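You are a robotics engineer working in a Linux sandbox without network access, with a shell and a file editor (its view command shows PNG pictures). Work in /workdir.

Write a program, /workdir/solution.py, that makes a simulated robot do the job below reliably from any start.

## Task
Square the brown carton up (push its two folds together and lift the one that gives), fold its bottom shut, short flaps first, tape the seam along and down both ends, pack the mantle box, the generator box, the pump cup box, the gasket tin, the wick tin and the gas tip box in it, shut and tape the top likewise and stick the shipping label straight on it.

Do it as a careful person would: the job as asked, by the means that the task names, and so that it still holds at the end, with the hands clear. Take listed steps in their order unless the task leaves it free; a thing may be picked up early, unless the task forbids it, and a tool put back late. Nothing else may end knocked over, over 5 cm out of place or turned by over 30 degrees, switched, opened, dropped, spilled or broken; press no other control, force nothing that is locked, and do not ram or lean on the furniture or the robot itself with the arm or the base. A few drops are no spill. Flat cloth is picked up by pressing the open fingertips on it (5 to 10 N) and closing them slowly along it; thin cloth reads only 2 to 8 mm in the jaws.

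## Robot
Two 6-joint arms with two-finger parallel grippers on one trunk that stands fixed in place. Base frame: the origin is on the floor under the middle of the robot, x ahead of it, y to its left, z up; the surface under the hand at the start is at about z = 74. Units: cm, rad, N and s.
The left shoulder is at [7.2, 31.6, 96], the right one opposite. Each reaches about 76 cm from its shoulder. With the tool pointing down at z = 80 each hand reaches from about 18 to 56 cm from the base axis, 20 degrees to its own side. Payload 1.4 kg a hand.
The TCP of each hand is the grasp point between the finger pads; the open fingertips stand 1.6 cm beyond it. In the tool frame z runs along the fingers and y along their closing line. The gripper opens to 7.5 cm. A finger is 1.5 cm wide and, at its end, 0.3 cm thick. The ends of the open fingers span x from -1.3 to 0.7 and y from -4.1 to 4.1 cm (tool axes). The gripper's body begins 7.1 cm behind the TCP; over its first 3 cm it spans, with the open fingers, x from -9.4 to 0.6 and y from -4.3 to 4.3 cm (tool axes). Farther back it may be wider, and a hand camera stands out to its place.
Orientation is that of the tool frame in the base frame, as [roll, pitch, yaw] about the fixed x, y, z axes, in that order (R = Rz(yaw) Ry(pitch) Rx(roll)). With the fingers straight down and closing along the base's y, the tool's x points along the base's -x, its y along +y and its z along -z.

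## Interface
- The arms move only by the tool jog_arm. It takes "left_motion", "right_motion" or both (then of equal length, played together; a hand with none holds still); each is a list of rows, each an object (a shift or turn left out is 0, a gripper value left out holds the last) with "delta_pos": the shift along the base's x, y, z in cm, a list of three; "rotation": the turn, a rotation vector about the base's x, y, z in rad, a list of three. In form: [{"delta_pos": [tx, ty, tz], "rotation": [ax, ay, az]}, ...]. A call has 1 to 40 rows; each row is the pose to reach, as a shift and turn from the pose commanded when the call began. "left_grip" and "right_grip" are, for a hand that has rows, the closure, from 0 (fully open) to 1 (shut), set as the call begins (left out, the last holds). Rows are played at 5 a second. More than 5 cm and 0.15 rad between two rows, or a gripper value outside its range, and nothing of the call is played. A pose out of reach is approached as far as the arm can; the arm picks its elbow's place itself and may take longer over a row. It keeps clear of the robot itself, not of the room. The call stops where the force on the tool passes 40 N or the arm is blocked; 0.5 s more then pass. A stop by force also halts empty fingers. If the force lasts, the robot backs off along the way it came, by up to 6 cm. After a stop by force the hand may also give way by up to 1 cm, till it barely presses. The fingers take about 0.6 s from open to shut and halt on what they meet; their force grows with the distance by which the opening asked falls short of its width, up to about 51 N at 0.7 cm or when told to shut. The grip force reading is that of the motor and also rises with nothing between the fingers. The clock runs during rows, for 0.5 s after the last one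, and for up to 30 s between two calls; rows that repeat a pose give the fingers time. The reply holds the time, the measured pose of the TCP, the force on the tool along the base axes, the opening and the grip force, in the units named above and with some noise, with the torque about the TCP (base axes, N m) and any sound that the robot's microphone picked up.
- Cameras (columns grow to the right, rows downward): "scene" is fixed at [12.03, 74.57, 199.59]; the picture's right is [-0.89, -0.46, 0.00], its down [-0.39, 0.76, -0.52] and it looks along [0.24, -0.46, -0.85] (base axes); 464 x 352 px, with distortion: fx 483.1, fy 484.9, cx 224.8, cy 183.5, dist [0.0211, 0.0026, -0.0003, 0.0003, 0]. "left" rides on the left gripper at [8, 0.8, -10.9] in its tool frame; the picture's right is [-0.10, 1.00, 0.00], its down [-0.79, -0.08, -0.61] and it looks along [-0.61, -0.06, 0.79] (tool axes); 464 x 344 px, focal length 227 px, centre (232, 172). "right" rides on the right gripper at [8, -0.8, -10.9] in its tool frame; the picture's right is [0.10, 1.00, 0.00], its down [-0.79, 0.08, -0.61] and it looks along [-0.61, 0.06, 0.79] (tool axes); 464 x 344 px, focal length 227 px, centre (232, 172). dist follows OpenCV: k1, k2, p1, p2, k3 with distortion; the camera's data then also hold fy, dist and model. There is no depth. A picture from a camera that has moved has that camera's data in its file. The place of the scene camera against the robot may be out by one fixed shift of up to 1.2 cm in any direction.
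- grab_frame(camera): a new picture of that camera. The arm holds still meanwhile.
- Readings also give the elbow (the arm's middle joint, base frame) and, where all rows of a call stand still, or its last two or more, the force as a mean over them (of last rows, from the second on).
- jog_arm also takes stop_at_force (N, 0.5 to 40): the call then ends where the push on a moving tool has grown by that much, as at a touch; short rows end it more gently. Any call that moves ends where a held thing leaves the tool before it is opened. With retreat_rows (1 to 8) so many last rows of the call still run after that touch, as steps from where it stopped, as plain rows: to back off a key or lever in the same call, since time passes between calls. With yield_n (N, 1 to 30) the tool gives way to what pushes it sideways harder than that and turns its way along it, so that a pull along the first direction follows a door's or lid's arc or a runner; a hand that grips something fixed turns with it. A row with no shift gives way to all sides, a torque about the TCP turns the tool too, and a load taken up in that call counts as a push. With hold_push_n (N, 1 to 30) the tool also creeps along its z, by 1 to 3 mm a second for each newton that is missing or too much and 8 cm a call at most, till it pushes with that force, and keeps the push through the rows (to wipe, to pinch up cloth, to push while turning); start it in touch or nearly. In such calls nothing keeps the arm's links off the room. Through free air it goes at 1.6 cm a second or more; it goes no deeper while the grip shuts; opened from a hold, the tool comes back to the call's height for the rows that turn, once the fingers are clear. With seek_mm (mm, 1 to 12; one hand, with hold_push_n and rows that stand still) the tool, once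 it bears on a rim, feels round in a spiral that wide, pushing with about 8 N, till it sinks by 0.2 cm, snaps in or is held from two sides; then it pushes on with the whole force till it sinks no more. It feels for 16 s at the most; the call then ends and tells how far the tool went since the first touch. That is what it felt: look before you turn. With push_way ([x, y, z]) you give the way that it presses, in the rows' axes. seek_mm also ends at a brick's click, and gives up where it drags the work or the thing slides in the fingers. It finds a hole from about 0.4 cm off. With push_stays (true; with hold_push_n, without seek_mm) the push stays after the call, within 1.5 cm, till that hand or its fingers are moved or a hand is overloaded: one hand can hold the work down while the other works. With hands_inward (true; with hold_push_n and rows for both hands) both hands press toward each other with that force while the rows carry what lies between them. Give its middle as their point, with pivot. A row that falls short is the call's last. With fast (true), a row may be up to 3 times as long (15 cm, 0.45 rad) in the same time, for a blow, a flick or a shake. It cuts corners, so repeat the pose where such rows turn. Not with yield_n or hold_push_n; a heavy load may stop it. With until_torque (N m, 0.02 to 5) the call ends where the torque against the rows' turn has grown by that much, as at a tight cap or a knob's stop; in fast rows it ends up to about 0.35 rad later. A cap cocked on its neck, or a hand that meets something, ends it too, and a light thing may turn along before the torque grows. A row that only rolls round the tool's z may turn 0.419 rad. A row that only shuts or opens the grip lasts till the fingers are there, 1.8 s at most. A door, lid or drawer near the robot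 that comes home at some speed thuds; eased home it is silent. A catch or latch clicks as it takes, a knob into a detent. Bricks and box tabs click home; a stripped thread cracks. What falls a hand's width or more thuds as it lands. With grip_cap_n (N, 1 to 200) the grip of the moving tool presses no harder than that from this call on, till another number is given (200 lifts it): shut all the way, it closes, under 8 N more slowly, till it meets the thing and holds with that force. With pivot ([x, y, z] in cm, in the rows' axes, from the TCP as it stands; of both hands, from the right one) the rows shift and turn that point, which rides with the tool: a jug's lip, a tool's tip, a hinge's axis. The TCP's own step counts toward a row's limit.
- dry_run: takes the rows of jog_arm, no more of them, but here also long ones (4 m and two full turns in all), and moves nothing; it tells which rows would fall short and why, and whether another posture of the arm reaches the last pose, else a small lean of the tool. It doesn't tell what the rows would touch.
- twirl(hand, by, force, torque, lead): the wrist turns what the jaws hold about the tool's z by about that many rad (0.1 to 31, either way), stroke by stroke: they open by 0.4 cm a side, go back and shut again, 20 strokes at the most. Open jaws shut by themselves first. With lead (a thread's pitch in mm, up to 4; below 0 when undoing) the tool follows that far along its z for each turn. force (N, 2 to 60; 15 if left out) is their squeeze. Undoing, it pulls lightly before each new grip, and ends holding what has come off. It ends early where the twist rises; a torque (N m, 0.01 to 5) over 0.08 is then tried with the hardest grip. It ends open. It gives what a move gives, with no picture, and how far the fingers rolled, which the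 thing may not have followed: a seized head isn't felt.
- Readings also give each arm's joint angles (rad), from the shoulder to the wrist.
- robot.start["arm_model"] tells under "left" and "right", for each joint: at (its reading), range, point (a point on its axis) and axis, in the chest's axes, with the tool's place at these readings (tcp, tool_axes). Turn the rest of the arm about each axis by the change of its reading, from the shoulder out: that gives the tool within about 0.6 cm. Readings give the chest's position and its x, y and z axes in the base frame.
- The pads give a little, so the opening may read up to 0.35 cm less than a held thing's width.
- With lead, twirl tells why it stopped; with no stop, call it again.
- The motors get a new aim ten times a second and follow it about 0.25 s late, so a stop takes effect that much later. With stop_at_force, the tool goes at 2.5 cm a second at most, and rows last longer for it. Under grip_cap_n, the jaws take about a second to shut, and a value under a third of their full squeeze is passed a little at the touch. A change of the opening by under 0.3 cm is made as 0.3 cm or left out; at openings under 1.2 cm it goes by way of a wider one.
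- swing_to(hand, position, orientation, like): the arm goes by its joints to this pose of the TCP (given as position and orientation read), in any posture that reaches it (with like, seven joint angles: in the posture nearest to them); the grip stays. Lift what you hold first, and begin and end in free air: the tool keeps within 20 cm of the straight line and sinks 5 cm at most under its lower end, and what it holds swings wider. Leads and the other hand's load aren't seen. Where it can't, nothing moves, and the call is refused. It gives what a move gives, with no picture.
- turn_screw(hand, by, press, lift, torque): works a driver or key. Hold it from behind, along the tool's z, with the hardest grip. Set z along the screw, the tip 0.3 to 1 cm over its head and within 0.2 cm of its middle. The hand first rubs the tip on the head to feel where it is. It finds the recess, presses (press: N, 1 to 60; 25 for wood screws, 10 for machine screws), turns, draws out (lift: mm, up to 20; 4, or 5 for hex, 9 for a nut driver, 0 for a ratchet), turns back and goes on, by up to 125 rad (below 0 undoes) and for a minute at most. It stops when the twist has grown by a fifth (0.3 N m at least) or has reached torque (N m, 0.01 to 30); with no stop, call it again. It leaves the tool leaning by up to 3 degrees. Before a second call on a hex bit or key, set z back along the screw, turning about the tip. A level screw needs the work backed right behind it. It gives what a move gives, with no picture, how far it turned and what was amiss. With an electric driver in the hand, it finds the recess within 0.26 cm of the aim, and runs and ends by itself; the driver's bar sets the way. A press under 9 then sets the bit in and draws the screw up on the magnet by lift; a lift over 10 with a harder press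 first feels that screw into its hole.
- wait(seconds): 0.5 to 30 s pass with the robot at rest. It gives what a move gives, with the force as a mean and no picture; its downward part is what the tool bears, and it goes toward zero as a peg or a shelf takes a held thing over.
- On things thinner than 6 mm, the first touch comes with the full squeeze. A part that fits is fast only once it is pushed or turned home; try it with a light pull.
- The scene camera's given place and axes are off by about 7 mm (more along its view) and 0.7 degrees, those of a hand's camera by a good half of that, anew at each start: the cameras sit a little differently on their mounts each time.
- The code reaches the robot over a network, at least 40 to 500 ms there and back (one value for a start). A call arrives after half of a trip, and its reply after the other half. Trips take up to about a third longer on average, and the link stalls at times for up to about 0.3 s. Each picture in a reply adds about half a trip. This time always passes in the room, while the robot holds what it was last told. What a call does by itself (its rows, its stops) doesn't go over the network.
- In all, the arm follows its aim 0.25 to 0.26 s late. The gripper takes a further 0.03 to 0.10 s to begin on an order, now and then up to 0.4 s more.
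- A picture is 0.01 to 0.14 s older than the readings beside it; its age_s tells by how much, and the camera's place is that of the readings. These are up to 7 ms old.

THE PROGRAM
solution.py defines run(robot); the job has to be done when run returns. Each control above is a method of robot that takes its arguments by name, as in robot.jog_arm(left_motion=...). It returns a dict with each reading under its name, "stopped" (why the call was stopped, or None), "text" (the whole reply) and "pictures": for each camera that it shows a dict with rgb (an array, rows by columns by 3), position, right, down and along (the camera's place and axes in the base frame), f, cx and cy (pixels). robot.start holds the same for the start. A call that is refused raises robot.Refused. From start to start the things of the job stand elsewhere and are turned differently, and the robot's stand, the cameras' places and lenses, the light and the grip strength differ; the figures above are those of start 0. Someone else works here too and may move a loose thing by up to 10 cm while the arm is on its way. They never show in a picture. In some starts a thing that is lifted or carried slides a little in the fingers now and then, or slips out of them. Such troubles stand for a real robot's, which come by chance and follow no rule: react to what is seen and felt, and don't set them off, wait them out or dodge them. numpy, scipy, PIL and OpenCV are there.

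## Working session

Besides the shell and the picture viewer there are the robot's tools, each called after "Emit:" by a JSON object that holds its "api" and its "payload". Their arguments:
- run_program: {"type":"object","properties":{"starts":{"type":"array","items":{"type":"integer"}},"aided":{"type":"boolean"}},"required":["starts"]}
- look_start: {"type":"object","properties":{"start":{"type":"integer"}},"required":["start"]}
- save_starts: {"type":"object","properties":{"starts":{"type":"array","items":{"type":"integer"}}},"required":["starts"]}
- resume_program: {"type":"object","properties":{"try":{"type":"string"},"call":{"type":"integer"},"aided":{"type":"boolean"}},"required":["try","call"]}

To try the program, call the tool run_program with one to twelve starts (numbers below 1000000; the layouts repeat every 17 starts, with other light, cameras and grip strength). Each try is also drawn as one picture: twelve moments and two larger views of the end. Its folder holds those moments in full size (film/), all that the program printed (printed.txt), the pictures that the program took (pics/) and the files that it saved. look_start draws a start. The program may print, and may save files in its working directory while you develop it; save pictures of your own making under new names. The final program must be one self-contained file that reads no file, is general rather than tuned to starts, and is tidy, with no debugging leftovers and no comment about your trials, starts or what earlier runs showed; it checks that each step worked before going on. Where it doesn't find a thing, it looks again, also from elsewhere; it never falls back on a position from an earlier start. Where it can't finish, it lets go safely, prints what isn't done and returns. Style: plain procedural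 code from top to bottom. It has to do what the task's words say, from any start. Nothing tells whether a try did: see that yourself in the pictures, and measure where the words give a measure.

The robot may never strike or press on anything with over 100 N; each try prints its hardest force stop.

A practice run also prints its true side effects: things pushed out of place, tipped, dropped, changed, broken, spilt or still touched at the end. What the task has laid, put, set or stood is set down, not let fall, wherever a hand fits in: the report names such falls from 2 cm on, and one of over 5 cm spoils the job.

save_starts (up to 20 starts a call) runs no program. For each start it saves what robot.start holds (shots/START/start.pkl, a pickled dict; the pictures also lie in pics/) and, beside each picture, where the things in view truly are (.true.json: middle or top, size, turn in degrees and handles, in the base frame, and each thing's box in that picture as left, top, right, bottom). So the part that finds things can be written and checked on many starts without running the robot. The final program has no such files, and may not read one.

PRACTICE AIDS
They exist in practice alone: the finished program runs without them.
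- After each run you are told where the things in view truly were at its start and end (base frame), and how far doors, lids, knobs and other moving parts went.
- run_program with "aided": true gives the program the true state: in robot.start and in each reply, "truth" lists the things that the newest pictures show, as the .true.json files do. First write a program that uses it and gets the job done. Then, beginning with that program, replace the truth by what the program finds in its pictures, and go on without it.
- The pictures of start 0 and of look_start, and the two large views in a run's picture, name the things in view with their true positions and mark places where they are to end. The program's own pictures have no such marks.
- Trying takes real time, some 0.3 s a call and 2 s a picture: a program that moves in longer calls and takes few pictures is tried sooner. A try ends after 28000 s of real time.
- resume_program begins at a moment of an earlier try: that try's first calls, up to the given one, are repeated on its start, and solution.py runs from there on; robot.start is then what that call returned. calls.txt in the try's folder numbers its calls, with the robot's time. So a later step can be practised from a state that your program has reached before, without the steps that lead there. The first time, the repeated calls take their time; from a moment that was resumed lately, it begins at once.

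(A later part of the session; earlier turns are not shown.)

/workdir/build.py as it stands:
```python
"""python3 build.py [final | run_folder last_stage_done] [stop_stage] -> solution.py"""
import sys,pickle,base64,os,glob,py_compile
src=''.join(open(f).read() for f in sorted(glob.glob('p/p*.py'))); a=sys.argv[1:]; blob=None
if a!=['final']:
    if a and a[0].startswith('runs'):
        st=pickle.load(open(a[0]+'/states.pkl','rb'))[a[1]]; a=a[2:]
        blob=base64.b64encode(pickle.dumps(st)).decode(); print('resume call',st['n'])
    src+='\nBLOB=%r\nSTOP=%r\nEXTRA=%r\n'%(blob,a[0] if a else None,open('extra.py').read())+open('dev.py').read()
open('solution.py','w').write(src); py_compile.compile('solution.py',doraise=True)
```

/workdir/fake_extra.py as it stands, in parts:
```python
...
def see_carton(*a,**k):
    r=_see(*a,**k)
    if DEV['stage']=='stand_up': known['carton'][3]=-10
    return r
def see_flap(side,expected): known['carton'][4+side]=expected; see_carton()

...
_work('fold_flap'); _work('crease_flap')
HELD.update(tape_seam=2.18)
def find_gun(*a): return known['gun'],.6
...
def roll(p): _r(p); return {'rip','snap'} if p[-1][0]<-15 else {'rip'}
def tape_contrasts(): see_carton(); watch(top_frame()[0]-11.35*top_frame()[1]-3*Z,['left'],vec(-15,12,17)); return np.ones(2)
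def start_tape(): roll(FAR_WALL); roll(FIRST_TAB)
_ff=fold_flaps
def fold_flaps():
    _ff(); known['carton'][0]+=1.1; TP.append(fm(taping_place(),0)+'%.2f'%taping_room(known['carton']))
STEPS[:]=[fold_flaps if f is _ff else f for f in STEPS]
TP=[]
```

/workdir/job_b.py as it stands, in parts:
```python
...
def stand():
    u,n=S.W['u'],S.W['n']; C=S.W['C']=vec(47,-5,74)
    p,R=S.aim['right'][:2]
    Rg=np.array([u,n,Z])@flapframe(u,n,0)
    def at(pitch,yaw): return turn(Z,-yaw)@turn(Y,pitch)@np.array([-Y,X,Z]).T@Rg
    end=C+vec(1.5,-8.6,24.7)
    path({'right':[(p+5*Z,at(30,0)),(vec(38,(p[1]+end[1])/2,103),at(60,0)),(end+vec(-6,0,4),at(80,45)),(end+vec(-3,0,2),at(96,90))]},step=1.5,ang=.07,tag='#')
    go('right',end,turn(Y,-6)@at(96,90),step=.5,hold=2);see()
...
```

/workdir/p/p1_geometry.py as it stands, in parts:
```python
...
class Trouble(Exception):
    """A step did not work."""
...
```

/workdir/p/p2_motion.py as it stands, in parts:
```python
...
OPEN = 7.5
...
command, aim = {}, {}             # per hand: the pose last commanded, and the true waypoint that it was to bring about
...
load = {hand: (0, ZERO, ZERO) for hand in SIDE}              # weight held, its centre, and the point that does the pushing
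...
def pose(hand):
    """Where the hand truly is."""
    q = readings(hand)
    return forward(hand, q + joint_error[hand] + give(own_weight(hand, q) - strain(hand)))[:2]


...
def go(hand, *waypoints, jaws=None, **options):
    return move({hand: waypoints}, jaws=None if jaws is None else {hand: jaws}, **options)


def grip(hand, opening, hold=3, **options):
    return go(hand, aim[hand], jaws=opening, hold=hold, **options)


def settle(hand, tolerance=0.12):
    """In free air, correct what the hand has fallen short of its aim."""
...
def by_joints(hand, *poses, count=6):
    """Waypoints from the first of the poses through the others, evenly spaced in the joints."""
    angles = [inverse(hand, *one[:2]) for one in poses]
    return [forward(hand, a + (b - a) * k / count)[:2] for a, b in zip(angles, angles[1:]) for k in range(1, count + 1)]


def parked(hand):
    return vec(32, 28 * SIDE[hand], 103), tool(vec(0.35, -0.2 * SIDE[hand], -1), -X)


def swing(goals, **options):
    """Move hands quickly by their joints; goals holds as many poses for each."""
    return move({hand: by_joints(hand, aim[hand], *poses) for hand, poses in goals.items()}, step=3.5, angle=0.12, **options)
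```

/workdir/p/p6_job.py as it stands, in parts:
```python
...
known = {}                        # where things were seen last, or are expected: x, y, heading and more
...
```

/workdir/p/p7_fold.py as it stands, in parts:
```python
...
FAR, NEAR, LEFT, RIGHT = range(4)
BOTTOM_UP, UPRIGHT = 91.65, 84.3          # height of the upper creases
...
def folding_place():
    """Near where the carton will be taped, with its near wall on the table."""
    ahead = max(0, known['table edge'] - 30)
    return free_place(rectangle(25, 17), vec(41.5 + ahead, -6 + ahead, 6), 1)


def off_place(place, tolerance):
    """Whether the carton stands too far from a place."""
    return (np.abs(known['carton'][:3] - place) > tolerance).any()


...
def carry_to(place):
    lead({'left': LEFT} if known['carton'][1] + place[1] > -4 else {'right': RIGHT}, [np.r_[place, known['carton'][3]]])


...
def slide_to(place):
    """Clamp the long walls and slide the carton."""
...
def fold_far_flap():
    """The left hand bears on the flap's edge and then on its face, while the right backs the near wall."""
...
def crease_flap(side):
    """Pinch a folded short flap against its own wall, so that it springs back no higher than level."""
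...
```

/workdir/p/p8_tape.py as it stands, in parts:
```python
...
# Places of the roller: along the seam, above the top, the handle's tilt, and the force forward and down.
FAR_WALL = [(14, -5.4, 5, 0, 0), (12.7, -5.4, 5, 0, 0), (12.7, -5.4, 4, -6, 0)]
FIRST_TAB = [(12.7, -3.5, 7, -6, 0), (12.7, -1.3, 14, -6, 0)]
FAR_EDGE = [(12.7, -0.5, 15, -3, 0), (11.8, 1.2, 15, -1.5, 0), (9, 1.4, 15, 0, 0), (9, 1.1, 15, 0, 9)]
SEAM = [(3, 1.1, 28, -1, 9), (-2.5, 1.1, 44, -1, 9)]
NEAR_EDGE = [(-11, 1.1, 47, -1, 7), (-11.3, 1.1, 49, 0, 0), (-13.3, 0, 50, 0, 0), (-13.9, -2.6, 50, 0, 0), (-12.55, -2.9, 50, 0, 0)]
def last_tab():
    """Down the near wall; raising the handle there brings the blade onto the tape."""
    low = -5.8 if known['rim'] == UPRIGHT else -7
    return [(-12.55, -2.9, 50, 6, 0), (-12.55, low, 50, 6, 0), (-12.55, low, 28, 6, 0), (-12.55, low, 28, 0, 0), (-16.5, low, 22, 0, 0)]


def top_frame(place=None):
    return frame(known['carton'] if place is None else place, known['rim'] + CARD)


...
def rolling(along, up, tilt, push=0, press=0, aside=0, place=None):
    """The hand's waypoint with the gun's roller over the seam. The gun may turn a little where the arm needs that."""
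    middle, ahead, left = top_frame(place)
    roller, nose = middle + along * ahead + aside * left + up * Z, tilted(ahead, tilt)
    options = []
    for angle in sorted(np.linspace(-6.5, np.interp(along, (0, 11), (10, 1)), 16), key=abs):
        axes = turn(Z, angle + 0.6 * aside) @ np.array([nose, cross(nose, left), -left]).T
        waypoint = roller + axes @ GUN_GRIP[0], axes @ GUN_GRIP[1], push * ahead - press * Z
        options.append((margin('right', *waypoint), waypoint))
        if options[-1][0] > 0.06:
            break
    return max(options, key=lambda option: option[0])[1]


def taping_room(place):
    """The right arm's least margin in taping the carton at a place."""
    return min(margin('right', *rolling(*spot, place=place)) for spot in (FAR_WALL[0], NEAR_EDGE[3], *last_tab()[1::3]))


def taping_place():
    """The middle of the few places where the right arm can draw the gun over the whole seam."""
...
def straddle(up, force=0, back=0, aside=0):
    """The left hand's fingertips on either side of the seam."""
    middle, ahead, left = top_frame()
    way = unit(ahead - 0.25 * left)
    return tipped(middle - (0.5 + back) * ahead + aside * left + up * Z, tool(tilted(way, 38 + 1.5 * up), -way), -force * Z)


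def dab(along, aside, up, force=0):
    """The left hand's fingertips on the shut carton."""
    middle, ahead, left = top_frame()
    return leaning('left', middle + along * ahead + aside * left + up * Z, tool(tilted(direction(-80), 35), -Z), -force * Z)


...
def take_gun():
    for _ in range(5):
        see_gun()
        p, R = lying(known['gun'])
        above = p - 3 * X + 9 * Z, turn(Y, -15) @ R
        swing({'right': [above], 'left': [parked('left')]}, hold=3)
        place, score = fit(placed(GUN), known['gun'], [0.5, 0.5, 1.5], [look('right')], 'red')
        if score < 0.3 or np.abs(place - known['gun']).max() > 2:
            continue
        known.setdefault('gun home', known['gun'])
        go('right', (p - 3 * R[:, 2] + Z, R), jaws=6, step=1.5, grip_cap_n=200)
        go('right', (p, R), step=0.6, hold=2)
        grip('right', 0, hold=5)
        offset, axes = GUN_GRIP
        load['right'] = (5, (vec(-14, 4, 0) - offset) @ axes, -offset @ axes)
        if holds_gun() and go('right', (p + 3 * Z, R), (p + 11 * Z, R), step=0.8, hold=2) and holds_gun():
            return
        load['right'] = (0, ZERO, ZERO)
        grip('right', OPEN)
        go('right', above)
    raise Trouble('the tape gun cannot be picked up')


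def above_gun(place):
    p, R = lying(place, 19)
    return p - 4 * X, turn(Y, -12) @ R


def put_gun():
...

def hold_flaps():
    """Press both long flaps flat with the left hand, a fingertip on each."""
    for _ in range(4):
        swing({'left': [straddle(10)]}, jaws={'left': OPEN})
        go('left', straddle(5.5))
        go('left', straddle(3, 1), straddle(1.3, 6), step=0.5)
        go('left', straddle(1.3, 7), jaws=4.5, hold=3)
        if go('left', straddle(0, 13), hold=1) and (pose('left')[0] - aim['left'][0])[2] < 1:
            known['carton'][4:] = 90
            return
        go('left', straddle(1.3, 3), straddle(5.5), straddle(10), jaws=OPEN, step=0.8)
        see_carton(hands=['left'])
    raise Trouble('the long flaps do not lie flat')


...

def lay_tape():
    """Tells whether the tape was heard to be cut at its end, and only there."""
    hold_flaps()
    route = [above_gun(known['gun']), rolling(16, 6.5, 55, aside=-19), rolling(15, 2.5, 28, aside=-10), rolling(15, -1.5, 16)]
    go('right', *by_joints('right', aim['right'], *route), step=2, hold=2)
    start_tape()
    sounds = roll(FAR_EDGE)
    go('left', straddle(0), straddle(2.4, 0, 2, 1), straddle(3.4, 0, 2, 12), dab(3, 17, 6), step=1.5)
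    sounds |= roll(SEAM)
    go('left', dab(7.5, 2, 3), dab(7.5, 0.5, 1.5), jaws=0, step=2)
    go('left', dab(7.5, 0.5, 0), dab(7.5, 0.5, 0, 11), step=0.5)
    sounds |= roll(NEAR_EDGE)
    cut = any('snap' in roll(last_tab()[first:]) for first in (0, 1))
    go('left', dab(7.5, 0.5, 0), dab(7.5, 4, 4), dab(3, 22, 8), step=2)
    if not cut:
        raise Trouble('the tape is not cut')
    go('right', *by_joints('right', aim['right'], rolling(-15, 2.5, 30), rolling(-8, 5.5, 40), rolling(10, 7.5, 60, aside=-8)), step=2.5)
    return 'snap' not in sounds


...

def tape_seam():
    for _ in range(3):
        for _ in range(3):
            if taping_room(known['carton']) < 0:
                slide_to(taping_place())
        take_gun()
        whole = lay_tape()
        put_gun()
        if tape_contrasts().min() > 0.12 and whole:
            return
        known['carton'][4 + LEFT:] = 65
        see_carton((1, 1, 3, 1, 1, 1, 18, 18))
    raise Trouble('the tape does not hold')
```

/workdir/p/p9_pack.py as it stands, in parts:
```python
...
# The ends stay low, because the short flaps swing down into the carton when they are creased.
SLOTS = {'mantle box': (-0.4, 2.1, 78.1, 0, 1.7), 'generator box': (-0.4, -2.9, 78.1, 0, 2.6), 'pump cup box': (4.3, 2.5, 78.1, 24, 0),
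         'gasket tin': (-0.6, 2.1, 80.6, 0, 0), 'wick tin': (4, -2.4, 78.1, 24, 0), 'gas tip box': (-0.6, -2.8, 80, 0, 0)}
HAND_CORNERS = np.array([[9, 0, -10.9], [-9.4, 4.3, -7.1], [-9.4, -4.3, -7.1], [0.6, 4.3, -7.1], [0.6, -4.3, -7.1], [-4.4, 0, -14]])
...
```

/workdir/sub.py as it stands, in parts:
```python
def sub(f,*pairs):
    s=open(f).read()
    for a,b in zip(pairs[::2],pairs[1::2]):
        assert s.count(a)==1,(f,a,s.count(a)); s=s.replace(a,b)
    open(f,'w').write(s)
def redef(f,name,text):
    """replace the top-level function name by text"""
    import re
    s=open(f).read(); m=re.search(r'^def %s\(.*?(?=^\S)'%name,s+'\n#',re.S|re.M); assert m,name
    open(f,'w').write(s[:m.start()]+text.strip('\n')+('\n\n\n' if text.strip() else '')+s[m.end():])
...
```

View /workdir/t0.png

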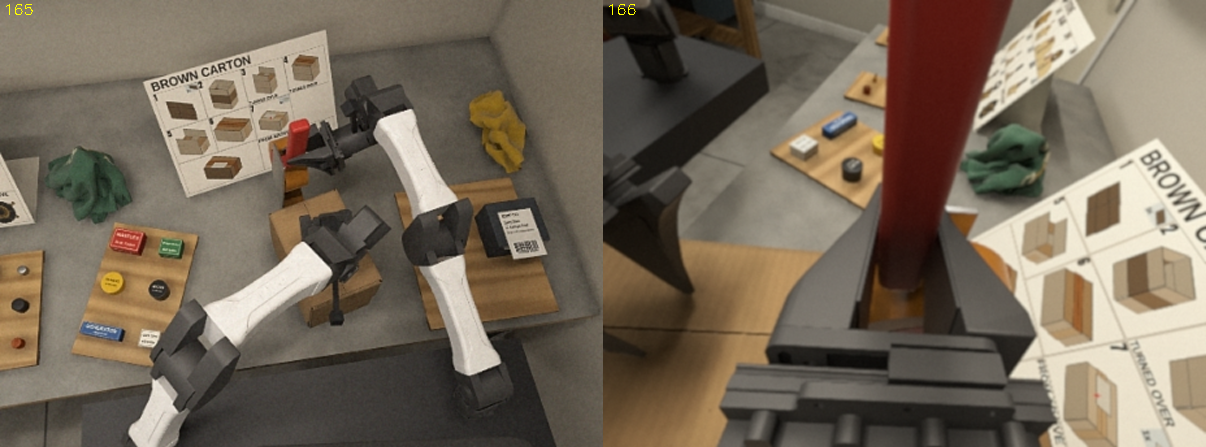

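```bash
cd /workdir; cat sub.py; python3 - <<'P'
from sub import *
f='p/p8_tape.py'
sub(f,'''FAR_WALL = [(14, -5.4, 5, 0, 0), (12.7, -5.4, 5, 0, 0), (12.7, -5.4, 4, -6, 0)]
FIRST_TAB = [(12.7, -3.5, 7, -6, 0), (12.7, -1.3, 14, -6, 0)]''','''FAR_WALL = [(14, -4.6, 6, 0, 0), (12.7, -4.6, 6, 0, 0), (12.7, -4.6, 5, -6, 0)]
FIRST_TAB = [(12.7, -3.3, 7.5, -6, 0), (12.7, -1.3, 14, -6, 0)]''')
sub(f,'''    middle, ahead, left = top_frame(place)
    roller, nose''','''    middle, ahead, left = top_frame(known['seam'] if place is None else place)
    roller, nose''')
redef(f,'start_tape','''def start_tape():
    """Roll up the far wall. Tells whether the tape was heard to run, which it does only close to the seam's line."""
    sounds = roll(FAR_WALL)
    (p, R), (middle, ahead, _) = pose('right'), top_frame(known['seam'])
    known['seam'][:2] += np.clip((p + R @ load['right'][2] - middle) @ ahead - 13, -1.2, 1.2) * ahead[:2]
    return 'rip' in sounds | roll(FIRST_TAB)
''')
redef(f,'lay_tape','''def lay_tape(aside):
    """Tells whether the tape took hold and was heard to be cut at its end, and only there."""
    hold_flaps()
    left = top_frame()[2]
    known['carton'][:2] -= (0.7 if known['rim'] == BOTTOM_UP else 0.1) * left[:2]          # pressing the flaps shoves the empty carton
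    known['seam'] = known['carton'][:3] + (aside - 0.35) * left
    route = [rolling(16, 6.5, 55, aside=-19), rolling(15, 2.5, 28, aside=-10), rolling(15, -1.5, 16)]
    go('right', *by_joints('right', aim['right'], above_gun(known['gun']), *route), step=2, hold=2)
    if not start_tape():
        roll([(12.7, -1.3, 14)])
        go('right', *by_joints('right', aim['right'], *route[::-1]), step=2)
        release_flaps()
        return False
    sounds = roll(FAR_EDGE)
    go('left', straddle(0), straddle(2.4, 0, 2, 1), straddle(3.4, 0, 2, 12), dab(3, 17, 6), step=1.5)
    sounds |= roll(SEAM)
    go('left', dab(7.5, 2, 3), dab(7.5, 0.5, 1.5), jaws=0, step=2)
    go('left', dab(7.5, 0.5, 0), dab(7.5, 0.5, 0, 11), step=0.5)
    sounds |= roll(NEAR_EDGE)
    cut = any('snap' in roll(last_tab()[first:]) for first in (0, 1))
    go('left', dab(7.5, 0.5, 0), dab(7.5, 4, 4), dab(3, 22, 8), step=2)
    if not cut:
        raise Trouble('the tape is not cut')
    go('right', *by_joints('right', aim['right'], rolling(-15, 2.5, 30), rolling(-8, 5.5, 40), rolling(10, 7.5, 60, aside=-8)), step=2.5)
    return 'snap' not in sounds
''')
redef(f,'hold_flaps','''def release_flaps():
    go('left', straddle(1.3, 3), straddle(5.5), straddle(10), jaws=OPEN, step=0.8)


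def hold_flaps():
    """Press both long flaps flat with the left hand, a fingertip on each."""
    for _ in range(4):
        swing({'left': [straddle(10)]}, jaws={'left': OPEN})
        go('left', straddle(5.5))
        go('left', straddle(3, 1), straddle(1.3, 6), step=0.5)
        go('left', straddle(1.3, 7), jaws=4.5, hold=3)
        if go('left', straddle(0, 13), hold=1) and (pose('left')[0] - aim['left'][0])[2] < 1:
            known['carton'][4:] = 90
            return
        release_flaps()
        see_carton(hands=['left'])
    raise Trouble('the long flaps do not lie flat')
''')
redef(f,'tape_seam','''def tape_seam():
    """A gun that has turned in the fingers misses the seam, so each new try begins with a new grip."""
    for aside in (0, -0.3, -1.2, 0, 1.2):
        for _ in range(3):
            if taping_room(known['carton']) < 0:
                slide_to(taping_place())
        take_gun()
        whole = lay_tape(aside)
        put_gun()
        if whole and tape_contrasts().min() > 0.12:
            return
        known['carton'][4 + LEFT:] = 65
        see_carton((1, 1, 3, 1, 1, 1, 18, 18))
    raise Trouble('the tape does not hold')
''')
sub(f,'''        go('right', (p, R), step=0.6, hold=2)
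        grip('right', 0, hold=5)
        offset''','''        go('right', (p, R), step=0.6, hold=2)
        settle('right', 0.25)
        grip('right', 0, hold=5)
        offset''')
f='p/p9_pack.py'
sub(f,'''SLOTS = {'mantle box': (-0.4, 2.1, 78.1, 0, 1.7), 'generator box': (-0.4, -2.9, 78.1, 0, 2.6), 'pump cup box': (4.3, 2.5, 78.1, 24, 0),
         'gasket tin': (-0.6, 2.1, 80.6, 0, 0), 'wick tin': (4, -2.4, 78.1, 24, 0), 'gas tip box': (-0.6, -2.8, 80, 0, 0)}''',
'''SLOTS = {'mantle box': (-0.4, 2.4, 78.1, 0, 1.7), 'generator box': (-0.4, -3, 78.1, 0, 2.4), 'pump cup box': (-0.5, -2.9, 80, 0, 0.5),
         'gasket tin': (5.3, 2.5, 78.1, 28, 0), 'wick tin': (-0.5, 2.6, 80.6, 0, 0), 'gas tip box': (5.3, -2.6, 78.1, 28, 0)}''')
f='p/p7_fold.py'
redef(f,'fold_flaps','''def fold_flaps():
    """Short flaps first. Each step is chosen from how the flaps are seen to stand."""
    for _ in range(24):
        angles = known['carton'][4:]
        untouched = max(angles[LEFT], angles[RIGHT]) < 20
        creased = min(angles[FAR], angles[NEAR]) >= 74
        wanted = taping_place() - (1.1, 0, 0.5) if creased else folding_place()      # the long flaps push it on a little
        if untouched and off_place(wanted, (1.2, 1.5, 3) if creased else (3, 3, 9)):
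            carry_to(wanted)
            continue
        for side, least, expected, work in ((FAR, 40, 70, lambda _: fold_far_flap()), (NEAR, 35, 50, fold_flap),
                                            (NEAR, 74 * untouched, 88, crease_flap), (FAR, 74 * untouched, 88, crease_flap),
                                            (LEFT, 38, 50, fold_flap), (RIGHT, 38, 50, fold_flap)):
            if angles[side] < least:
                work(side)
                see_flap(side, expected)
                break
        else:
            return
        if side == LEFT and known['carton'][4 + LEFT] < 20:                         # it has jammed on a short flap
            crease_flap(FAR)
            see_carton()
            crease_flap(NEAR)
            see_carton()
    raise Trouble('the flaps do not fold')
''')
P
sed -i "s/'roll', 'go'/'roll', 'go'/" fake.py; grep -n "play\|'move'" fake.py; cat fk.sh; grep -n "rip" fake.py fake_extra.py
```

```text
def sub(f,*pairs):
    s=open(f).read()
    for a,b in zip(pairs[::2],pairs[1::2]):
        assert s.count(a)==1,(f,a,s.count(a)); s=s.replace(a,b)
    open(f,'w').write(s)
def redef(f,name,text):
    """replace the top-level function name by text"""
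    import re
    s=open(f).read(); m=re.search(r'^def %s\(.*?(?=^\S)'%name,s+'\n#',re.S|re.M); assert m,name
    open(f,'w').write(s[:m.start()]+text.strip('\n')+('\n\n\n' if text.strip() else '')+s[m.end():])
J='p/p6_job.py'
34:        N=[n for n in N if n not in ('note','jog_arm','move','go','both','grip','command_for','<listcomp>','<dictcomp>','w','<lambda>')]
#!/bin/bash
st=$1; shift; L=(${@:-0 1 2 3 4 5 6 7 8 9 10 11 12 13 14 15 16}); n=$(( (${#L[@]}+1)/2 ))
export OMP_NUM_THREADS=1 OPENBLAS_NUM_THREADS=1; : > v/b.txt
python3 fake.py $st ${L[@]:0:$n} > v/a.txt 2>&1 & [ ${#L[@]} -gt 1 ] && python3 fake.py $st ${L[@]:$n} > v/b.txt 2>&1; wait; cat v/a.txt v/b.txt
fake.py:17:        def reply(r): return dict({h+'_joint angles':np.insert(r.q[h],2,0) for h in G.SIDE},**{h+'_gripper_width':r.w[h] for h in G.SIDE},stopped=None,text='',clock=0)
fake.py:28:                if h+'_grip' in a: r.w[h]=max(7.5*(1-a[h+'_grip']),g['HELD'].get(st.rstrip('2'),.27) if a[h+'_grip']>.99 else 0)
fake.py:34:        N=[n for n in N if n not in ('note','jog_arm','move','go','both','grip','command_for','<listcomp>','<dictcomp>','w','<lambda>')]
fake_extra.py:27:def roll(p): _r(p); return {'rip','snap'} if p[-1][0]<-15 else {'rip'}
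```

```bash
cd /workdir; sed -i "s/('note','jog_arm','move',/('note','play','jog_arm','move',/" fake.py; ./fk.sh tape_seam2 2>&1 | cut -c1-420; python3 build.py
```

```text
0 FAILED tape_seam 223 Trouble('the tape does not hold') tape_seam:1468 [39 -5 14]0.06 | put_gun arms -0.90 [38 -10 105][41 -19 106]
1 FAILED tape_seam 217 Trouble('the tape does not hold') tape_seam:1468 [40 -6 12]0.06
2 FAILED tape_seam 211 Trouble('the tape does not hold') tape_seam:1468 [39 -6 12]0.06 | fold_flap arms -0.35 [54 -5 90][35 -7 94]
3 FAILED tape_seam 223 Trouble('the tape does not hold') tape_seam:1468 [39 -6 14]0.06
4 FAILED tape_seam 211 Trouble('the tape does not hold') tape_seam:1468 [39 -6 12]0.06 | fold_flap arms -0.57 [52 -6 90][34 -9 94] | put_gun arms -0.67 [37 -9 103][39 -20 107] | lay_tape arms -0.96 [34 -5 87][38 -20 104]
5 FAILED tape_seam 223 Trouble('the tape does not hold') tape_seam:1468 [39 -6 12]0.06 | hook_flap ik 0.00 r[38 -16 77]j3 | hook_flap stand -0.01 r[38 -16 78] | fold_flap arms 0.12 [37 1 93][36 -11 96]
6 FAILED tape_seam 223 Trouble('the tape does not hold') tape_seam:1468 [39 -6 12]0.06
7 FAILED tape_seam 241 Trouble('the tape does not hold') tape_seam:1468 [39 -6 12]0.06 | watch/swing arms -1.02 [35 4 95][35 -15 95]
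8 FAILED tape_seam 223 Trouble('the tape does not hold') tape_seam:1468 [39 -6 12]0.06
9 FAILED tape_seam 223 Trouble('the tape does not hold') tape_seam:1468 [39 -6 12]0.07
10 FAILED tape_seam 210 Trouble('the tape does not hold') tape_seam:1468 [39 -6 10]0.07 | stand_up ik -0.02 r[47 -11 99]j4
11 FAILED tape_seam 223 Trouble('the tape does not hold') tape_seam:1468 [39 -6 12]0.07 | put_gun arms -0.20 [38 -10 105][40 -20 106]
12 FAILED tape_seam 212 Trouble('the tape does not hold') tape_seam:1468 [39 -2 14]0.06 | stand_up ik -0.03 r[35 -1 105]j4 | put_gun arms 0.10 [38 -7 105][42 -17 105]
13 FAILED tape_seam 223 Trouble('the tape does not hold') tape_seam:1468 [39 -6 12]0.06
14 FAILED tape_seam 223 Trouble('the tape does not hold') tape_seam:1468 [39 -6 12]0.06
15 FAILED tape_seam 228 Trouble('the tape does not hold') tape_seam:1468 [39 -6 12]0.06
16 FAILED tape_seam 223 Trouble('the tape does not hold') tape_seam:1468 [40 -6 12]0.06 | hook_flap ik -0.03 r[38 -15 77]S | hook_flap stand -0.30 r[39 -14 78] | fold_flap arms 0.01 [38 1 94][37 -11 96]
```

```bash
cd /workdir; cat fake_extra.py; grep -n "wrap('roll'" extra.py; sed -n '/^def lay_tape/,/^def tape_contrasts/p' p/p8_tape.py | head -14; grep -c "def lay_tape" p/p8_tape.py
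```

```text
def PEEK(*a): pass
_see=see_carton
def see_carton(*a,**k):
    r=_see(*a,**k)
    if DEV['stage']=='stand_up': known['carton'][3]=-10
    return r
def see_flap(side,expected): known['carton'][4+side]=expected; see_carton()

def _work(name):
    f=globals()[name]
    def w(side): globals()['WORK']=('far','near','left','right')[side]; f(side); globals()['WORK']=None
    globals()[name]=w
_work('fold_flap'); _work('crease_flap')
HELD.update(tape_seam=2.18)
def find_gun(*a): return known['gun'],.6
def find_label(*a): return known['label'],.6*(width('right')>1)

NOCOL=('stand_up','turn_over')
def best_fit(m,starts,*a,**k): return np.array(starts[len(starts)//2 if len(starts)>2 else 0],float),.6
_g=grasp
def grasp(n):
    r=_g(n); HELD['pack']=r[2]; p,R,_=r
    if GR and DEV.get('gn')!=n: DEV['gn']=n; GR.append('%s %.0f/%.0f'%(n[:4],np.degrees(np.arcsin(R[2,0]))*-1,np.degrees(np.arcsin(R[2,1]))))
    return r
GR=['']
_r=roll
def roll(p): _r(p); return {'rip','snap'} if p[-1][0]<-15 else {'rip'}
def tape_contrasts(): see_carton(); watch(top_frame()[0]-11.35*top_frame()[1]-3*Z,['left'],vec(-15,12,17)); return np.ones(2)
def start_tape(): roll(FAR_WALL); roll(FIRST_TAB)
_ff=fold_flaps
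def fold_flaps():
    _ff(); known['carton'][0]+=1.1; TP.append(fm(taping_place(),0)+'%.2f'%taping_room(known['carton']))
STEPS[:]=[fold_flaps if f is _ff else f for f in STEPS]
TP=[]
49:wrap('roll', lambda r, p: gunpeek(fm(p[-1][:3]) + ' '.join(r)) if p in (FAR_WALL, FAR_EDGE, SEAM) else log('heard', *heard))
def lay_tape(aside):
    """Tells whether the tape took hold and was heard to be cut at its end, and only there."""
    hold_flaps()
    left = top_frame()[2]
    known['carton'][:2] -= (0.7 if known['rim'] == BOTTOM_UP else 0.1) * left[:2]          # pressing the flaps shoves the empty carton
    known['seam'] = known['carton'][:3] + (aside - 0.35) * left
    route = [rolling(16, 6.5, 55, aside=-19), rolling(15, 2.5, 28, aside=-10), rolling(15, -1.5, 16)]
    go('right', *by_joints('right', aim['right'], above_gun(known['gun']), *route), step=2, hold=2)
    if not start_tape():
        roll([(12.7, -1.3, 14)])
        go('right', *by_joints('right', aim['right'], *route[::-1]), step=2)
        release_flaps()
        return False
    sounds = roll(FAR_EDGE)
1
```

```bash
cd /workdir; sed -i "s/def start_tape(): roll(FAR_WALL); roll(FIRST_TAB)/def start_tape(): roll(FAR_WALL); roll(FIRST_TAB); return True/" fake_extra.py; python3 - <<'P'
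from sub import *
sub('p/p8_tape.py','''        release_flaps()
        return False''','''        release_flaps()
        swing({'left': [parked('left')]})
        return False''')
P
./fk.sh tape_seam2 2>&1 | cut -c1-520; python3 build.py
```

```text
0 DONE 295 0 [39 -5 14]0.06 [42 -5 12]0.06 | stow box 0.05 l body-right[42 1 83] | fold_flap2 arms 0.04 [41 1 87][40 -10 88]
1 DONE 289 0 [40 -6 12]0.06 [43 -6 10]0.07 | stow box 0.02 l body-far[48 1 78] | fold_flap2 arms 0.04 [40 1 85][40 -11 88]
2 DONE 292 0 [39 -6 12]0.06 [42 -6 10]0.07 | fold_flap arms -0.35 [54 -5 90][35 -7 94] | stow box 0.05 l body-right[42 1 83] | fold_flap2 arms -0.38 [54 -5 83][36 -7 87]
3 DONE 295 0 [39 -6 14]0.06 [43 -6 12]0.06 | tip_over arms -0.71 [51 8 92][53 -8 92] | stow box 0.05 l body-right[42 1 83]
4 DONE 292 0 [39 -6 12]0.06 [42 -6 10]0.06 | fold_flap arms -0.57 [52 -6 90][34 -9 94] | tip_over arms 0.03 [51 8 92][52 -8 92] | stow box 0.05 l body-right[42 1 83] | fold_flap2 arms -0.55 [52 -6 82][34 -9 87]
5 DONE 295 0 [39 -6 12]0.06 [43 -6 10]0.06 | hook_flap ik 0.00 r[38 -16 77]j3 | hook_flap stand -0.01 r[38 -16 78] | fold_flap arms 0.12 [37 1 93][36 -11 96] | tip_over arms 0.09 [52 8 92][52 -8 93] | stow box 0.05 l body-right[41 -2 83] | fold_flap2 arms -0.38 [42 0 86][40 -11 89]
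6 DONE 295 0 [39 -6 12]0.06 [42 -6 12]0.06 | stow box 0.05 l body-right[42 1 83] | fold_flap2 arms -0.17 [41 -0 87][39 -11 88]
7 DONE 313 0 [39 -6 12]0.06 [42 -6 12]0.07 | watch/swing arms -1.02 [35 4 95][35 -15 95] | tip_over arms 0.03 [51 8 92][52 -8 92] | stow box 0.05 l body-right[42 1 83] | fold_flap2 arms 0.24 [40 0 86][39 -11 88]
8 DONE 295 0 [39 -6 12]0.06 [44 -6 8]0.06 | stow box 0.05 l body-right[42 1 83]
9 DONE 295 0 [39 -6 12]0.07 [43 -6 10]0.07 | stow box 0.05 l body-right[42 0 83] | fold_flap2 arms -0.00 [42 -0 87][40 -11 88]
10 DONE 291 0 [39 -6 10]0.07 [40 -6 12]0.06 | stand_up ik -0.02 r[47 -11 99]j4 | stow box 0.05 l body-right[40 -7 83] | fold_flap2 arms 0.02 [38 0 86][36 -11 87]
11 DONE 295 0 [39 -6 12]0.07 [43 -6 10]0.06 | stow box 0.05 l body-right[42 1 83] | fold_flap2 arms 0.30 [42 -0 86][40 -11 88]
12 DONE 293 0 [39 -2 14]0.06 [39 -2 16]0.06 | stand_up ik -0.03 r[35 -1 105]j4 | stow box 0.05 l body-right[42 1 83] | fold_flap2 arms -0.24 [38 3 87][36 -9 87]
13 DONE 295 0 [39 -6 12]0.06 [44 -6 10]0.06 | tip_over arms 0.22 [52 8 92][52 -8 93] | stow box 0.05 l body-right[42 1 83] | fold_flap2 arms 0.03 [43 -0 86][42 -11 89]
14 DONE 295 0 [39 -6 12]0.06 [44 -6 10]0.07 | stow box 0.05 l body-right[42 1 83]
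15 DONE 297 0 [39 -6 12]0.06 [44 -6 10]0.06 | tip_over arms 0.26 [52 8 92][53 -8 93] | stow box 0.05 l body-right[42 1 83] | fold_flap2 arms 0.10 [42 0 86][42 -11 88]
16 DONE 295 0 [40 -6 12]0.06 [44 -6 10]0.07 | hook_flap ik -0.03 r[38 -15 77]S | hook_flap stand -0.30 r[39 -14 78] | fold_flap arms 0.01 [38 1 94][37 -11 96] | tip_over arms 0.21 [52 8 93][52 -8 94] | stow box 0.05 l body-right[42 1 83] | take_item/swing box 0.56 l cam-left[56 20 82] | take_item box 0.33 l cam-far[56 20 80] | fold_flap2 arms -0.24 [43 -0 86][41 -11 89]
```

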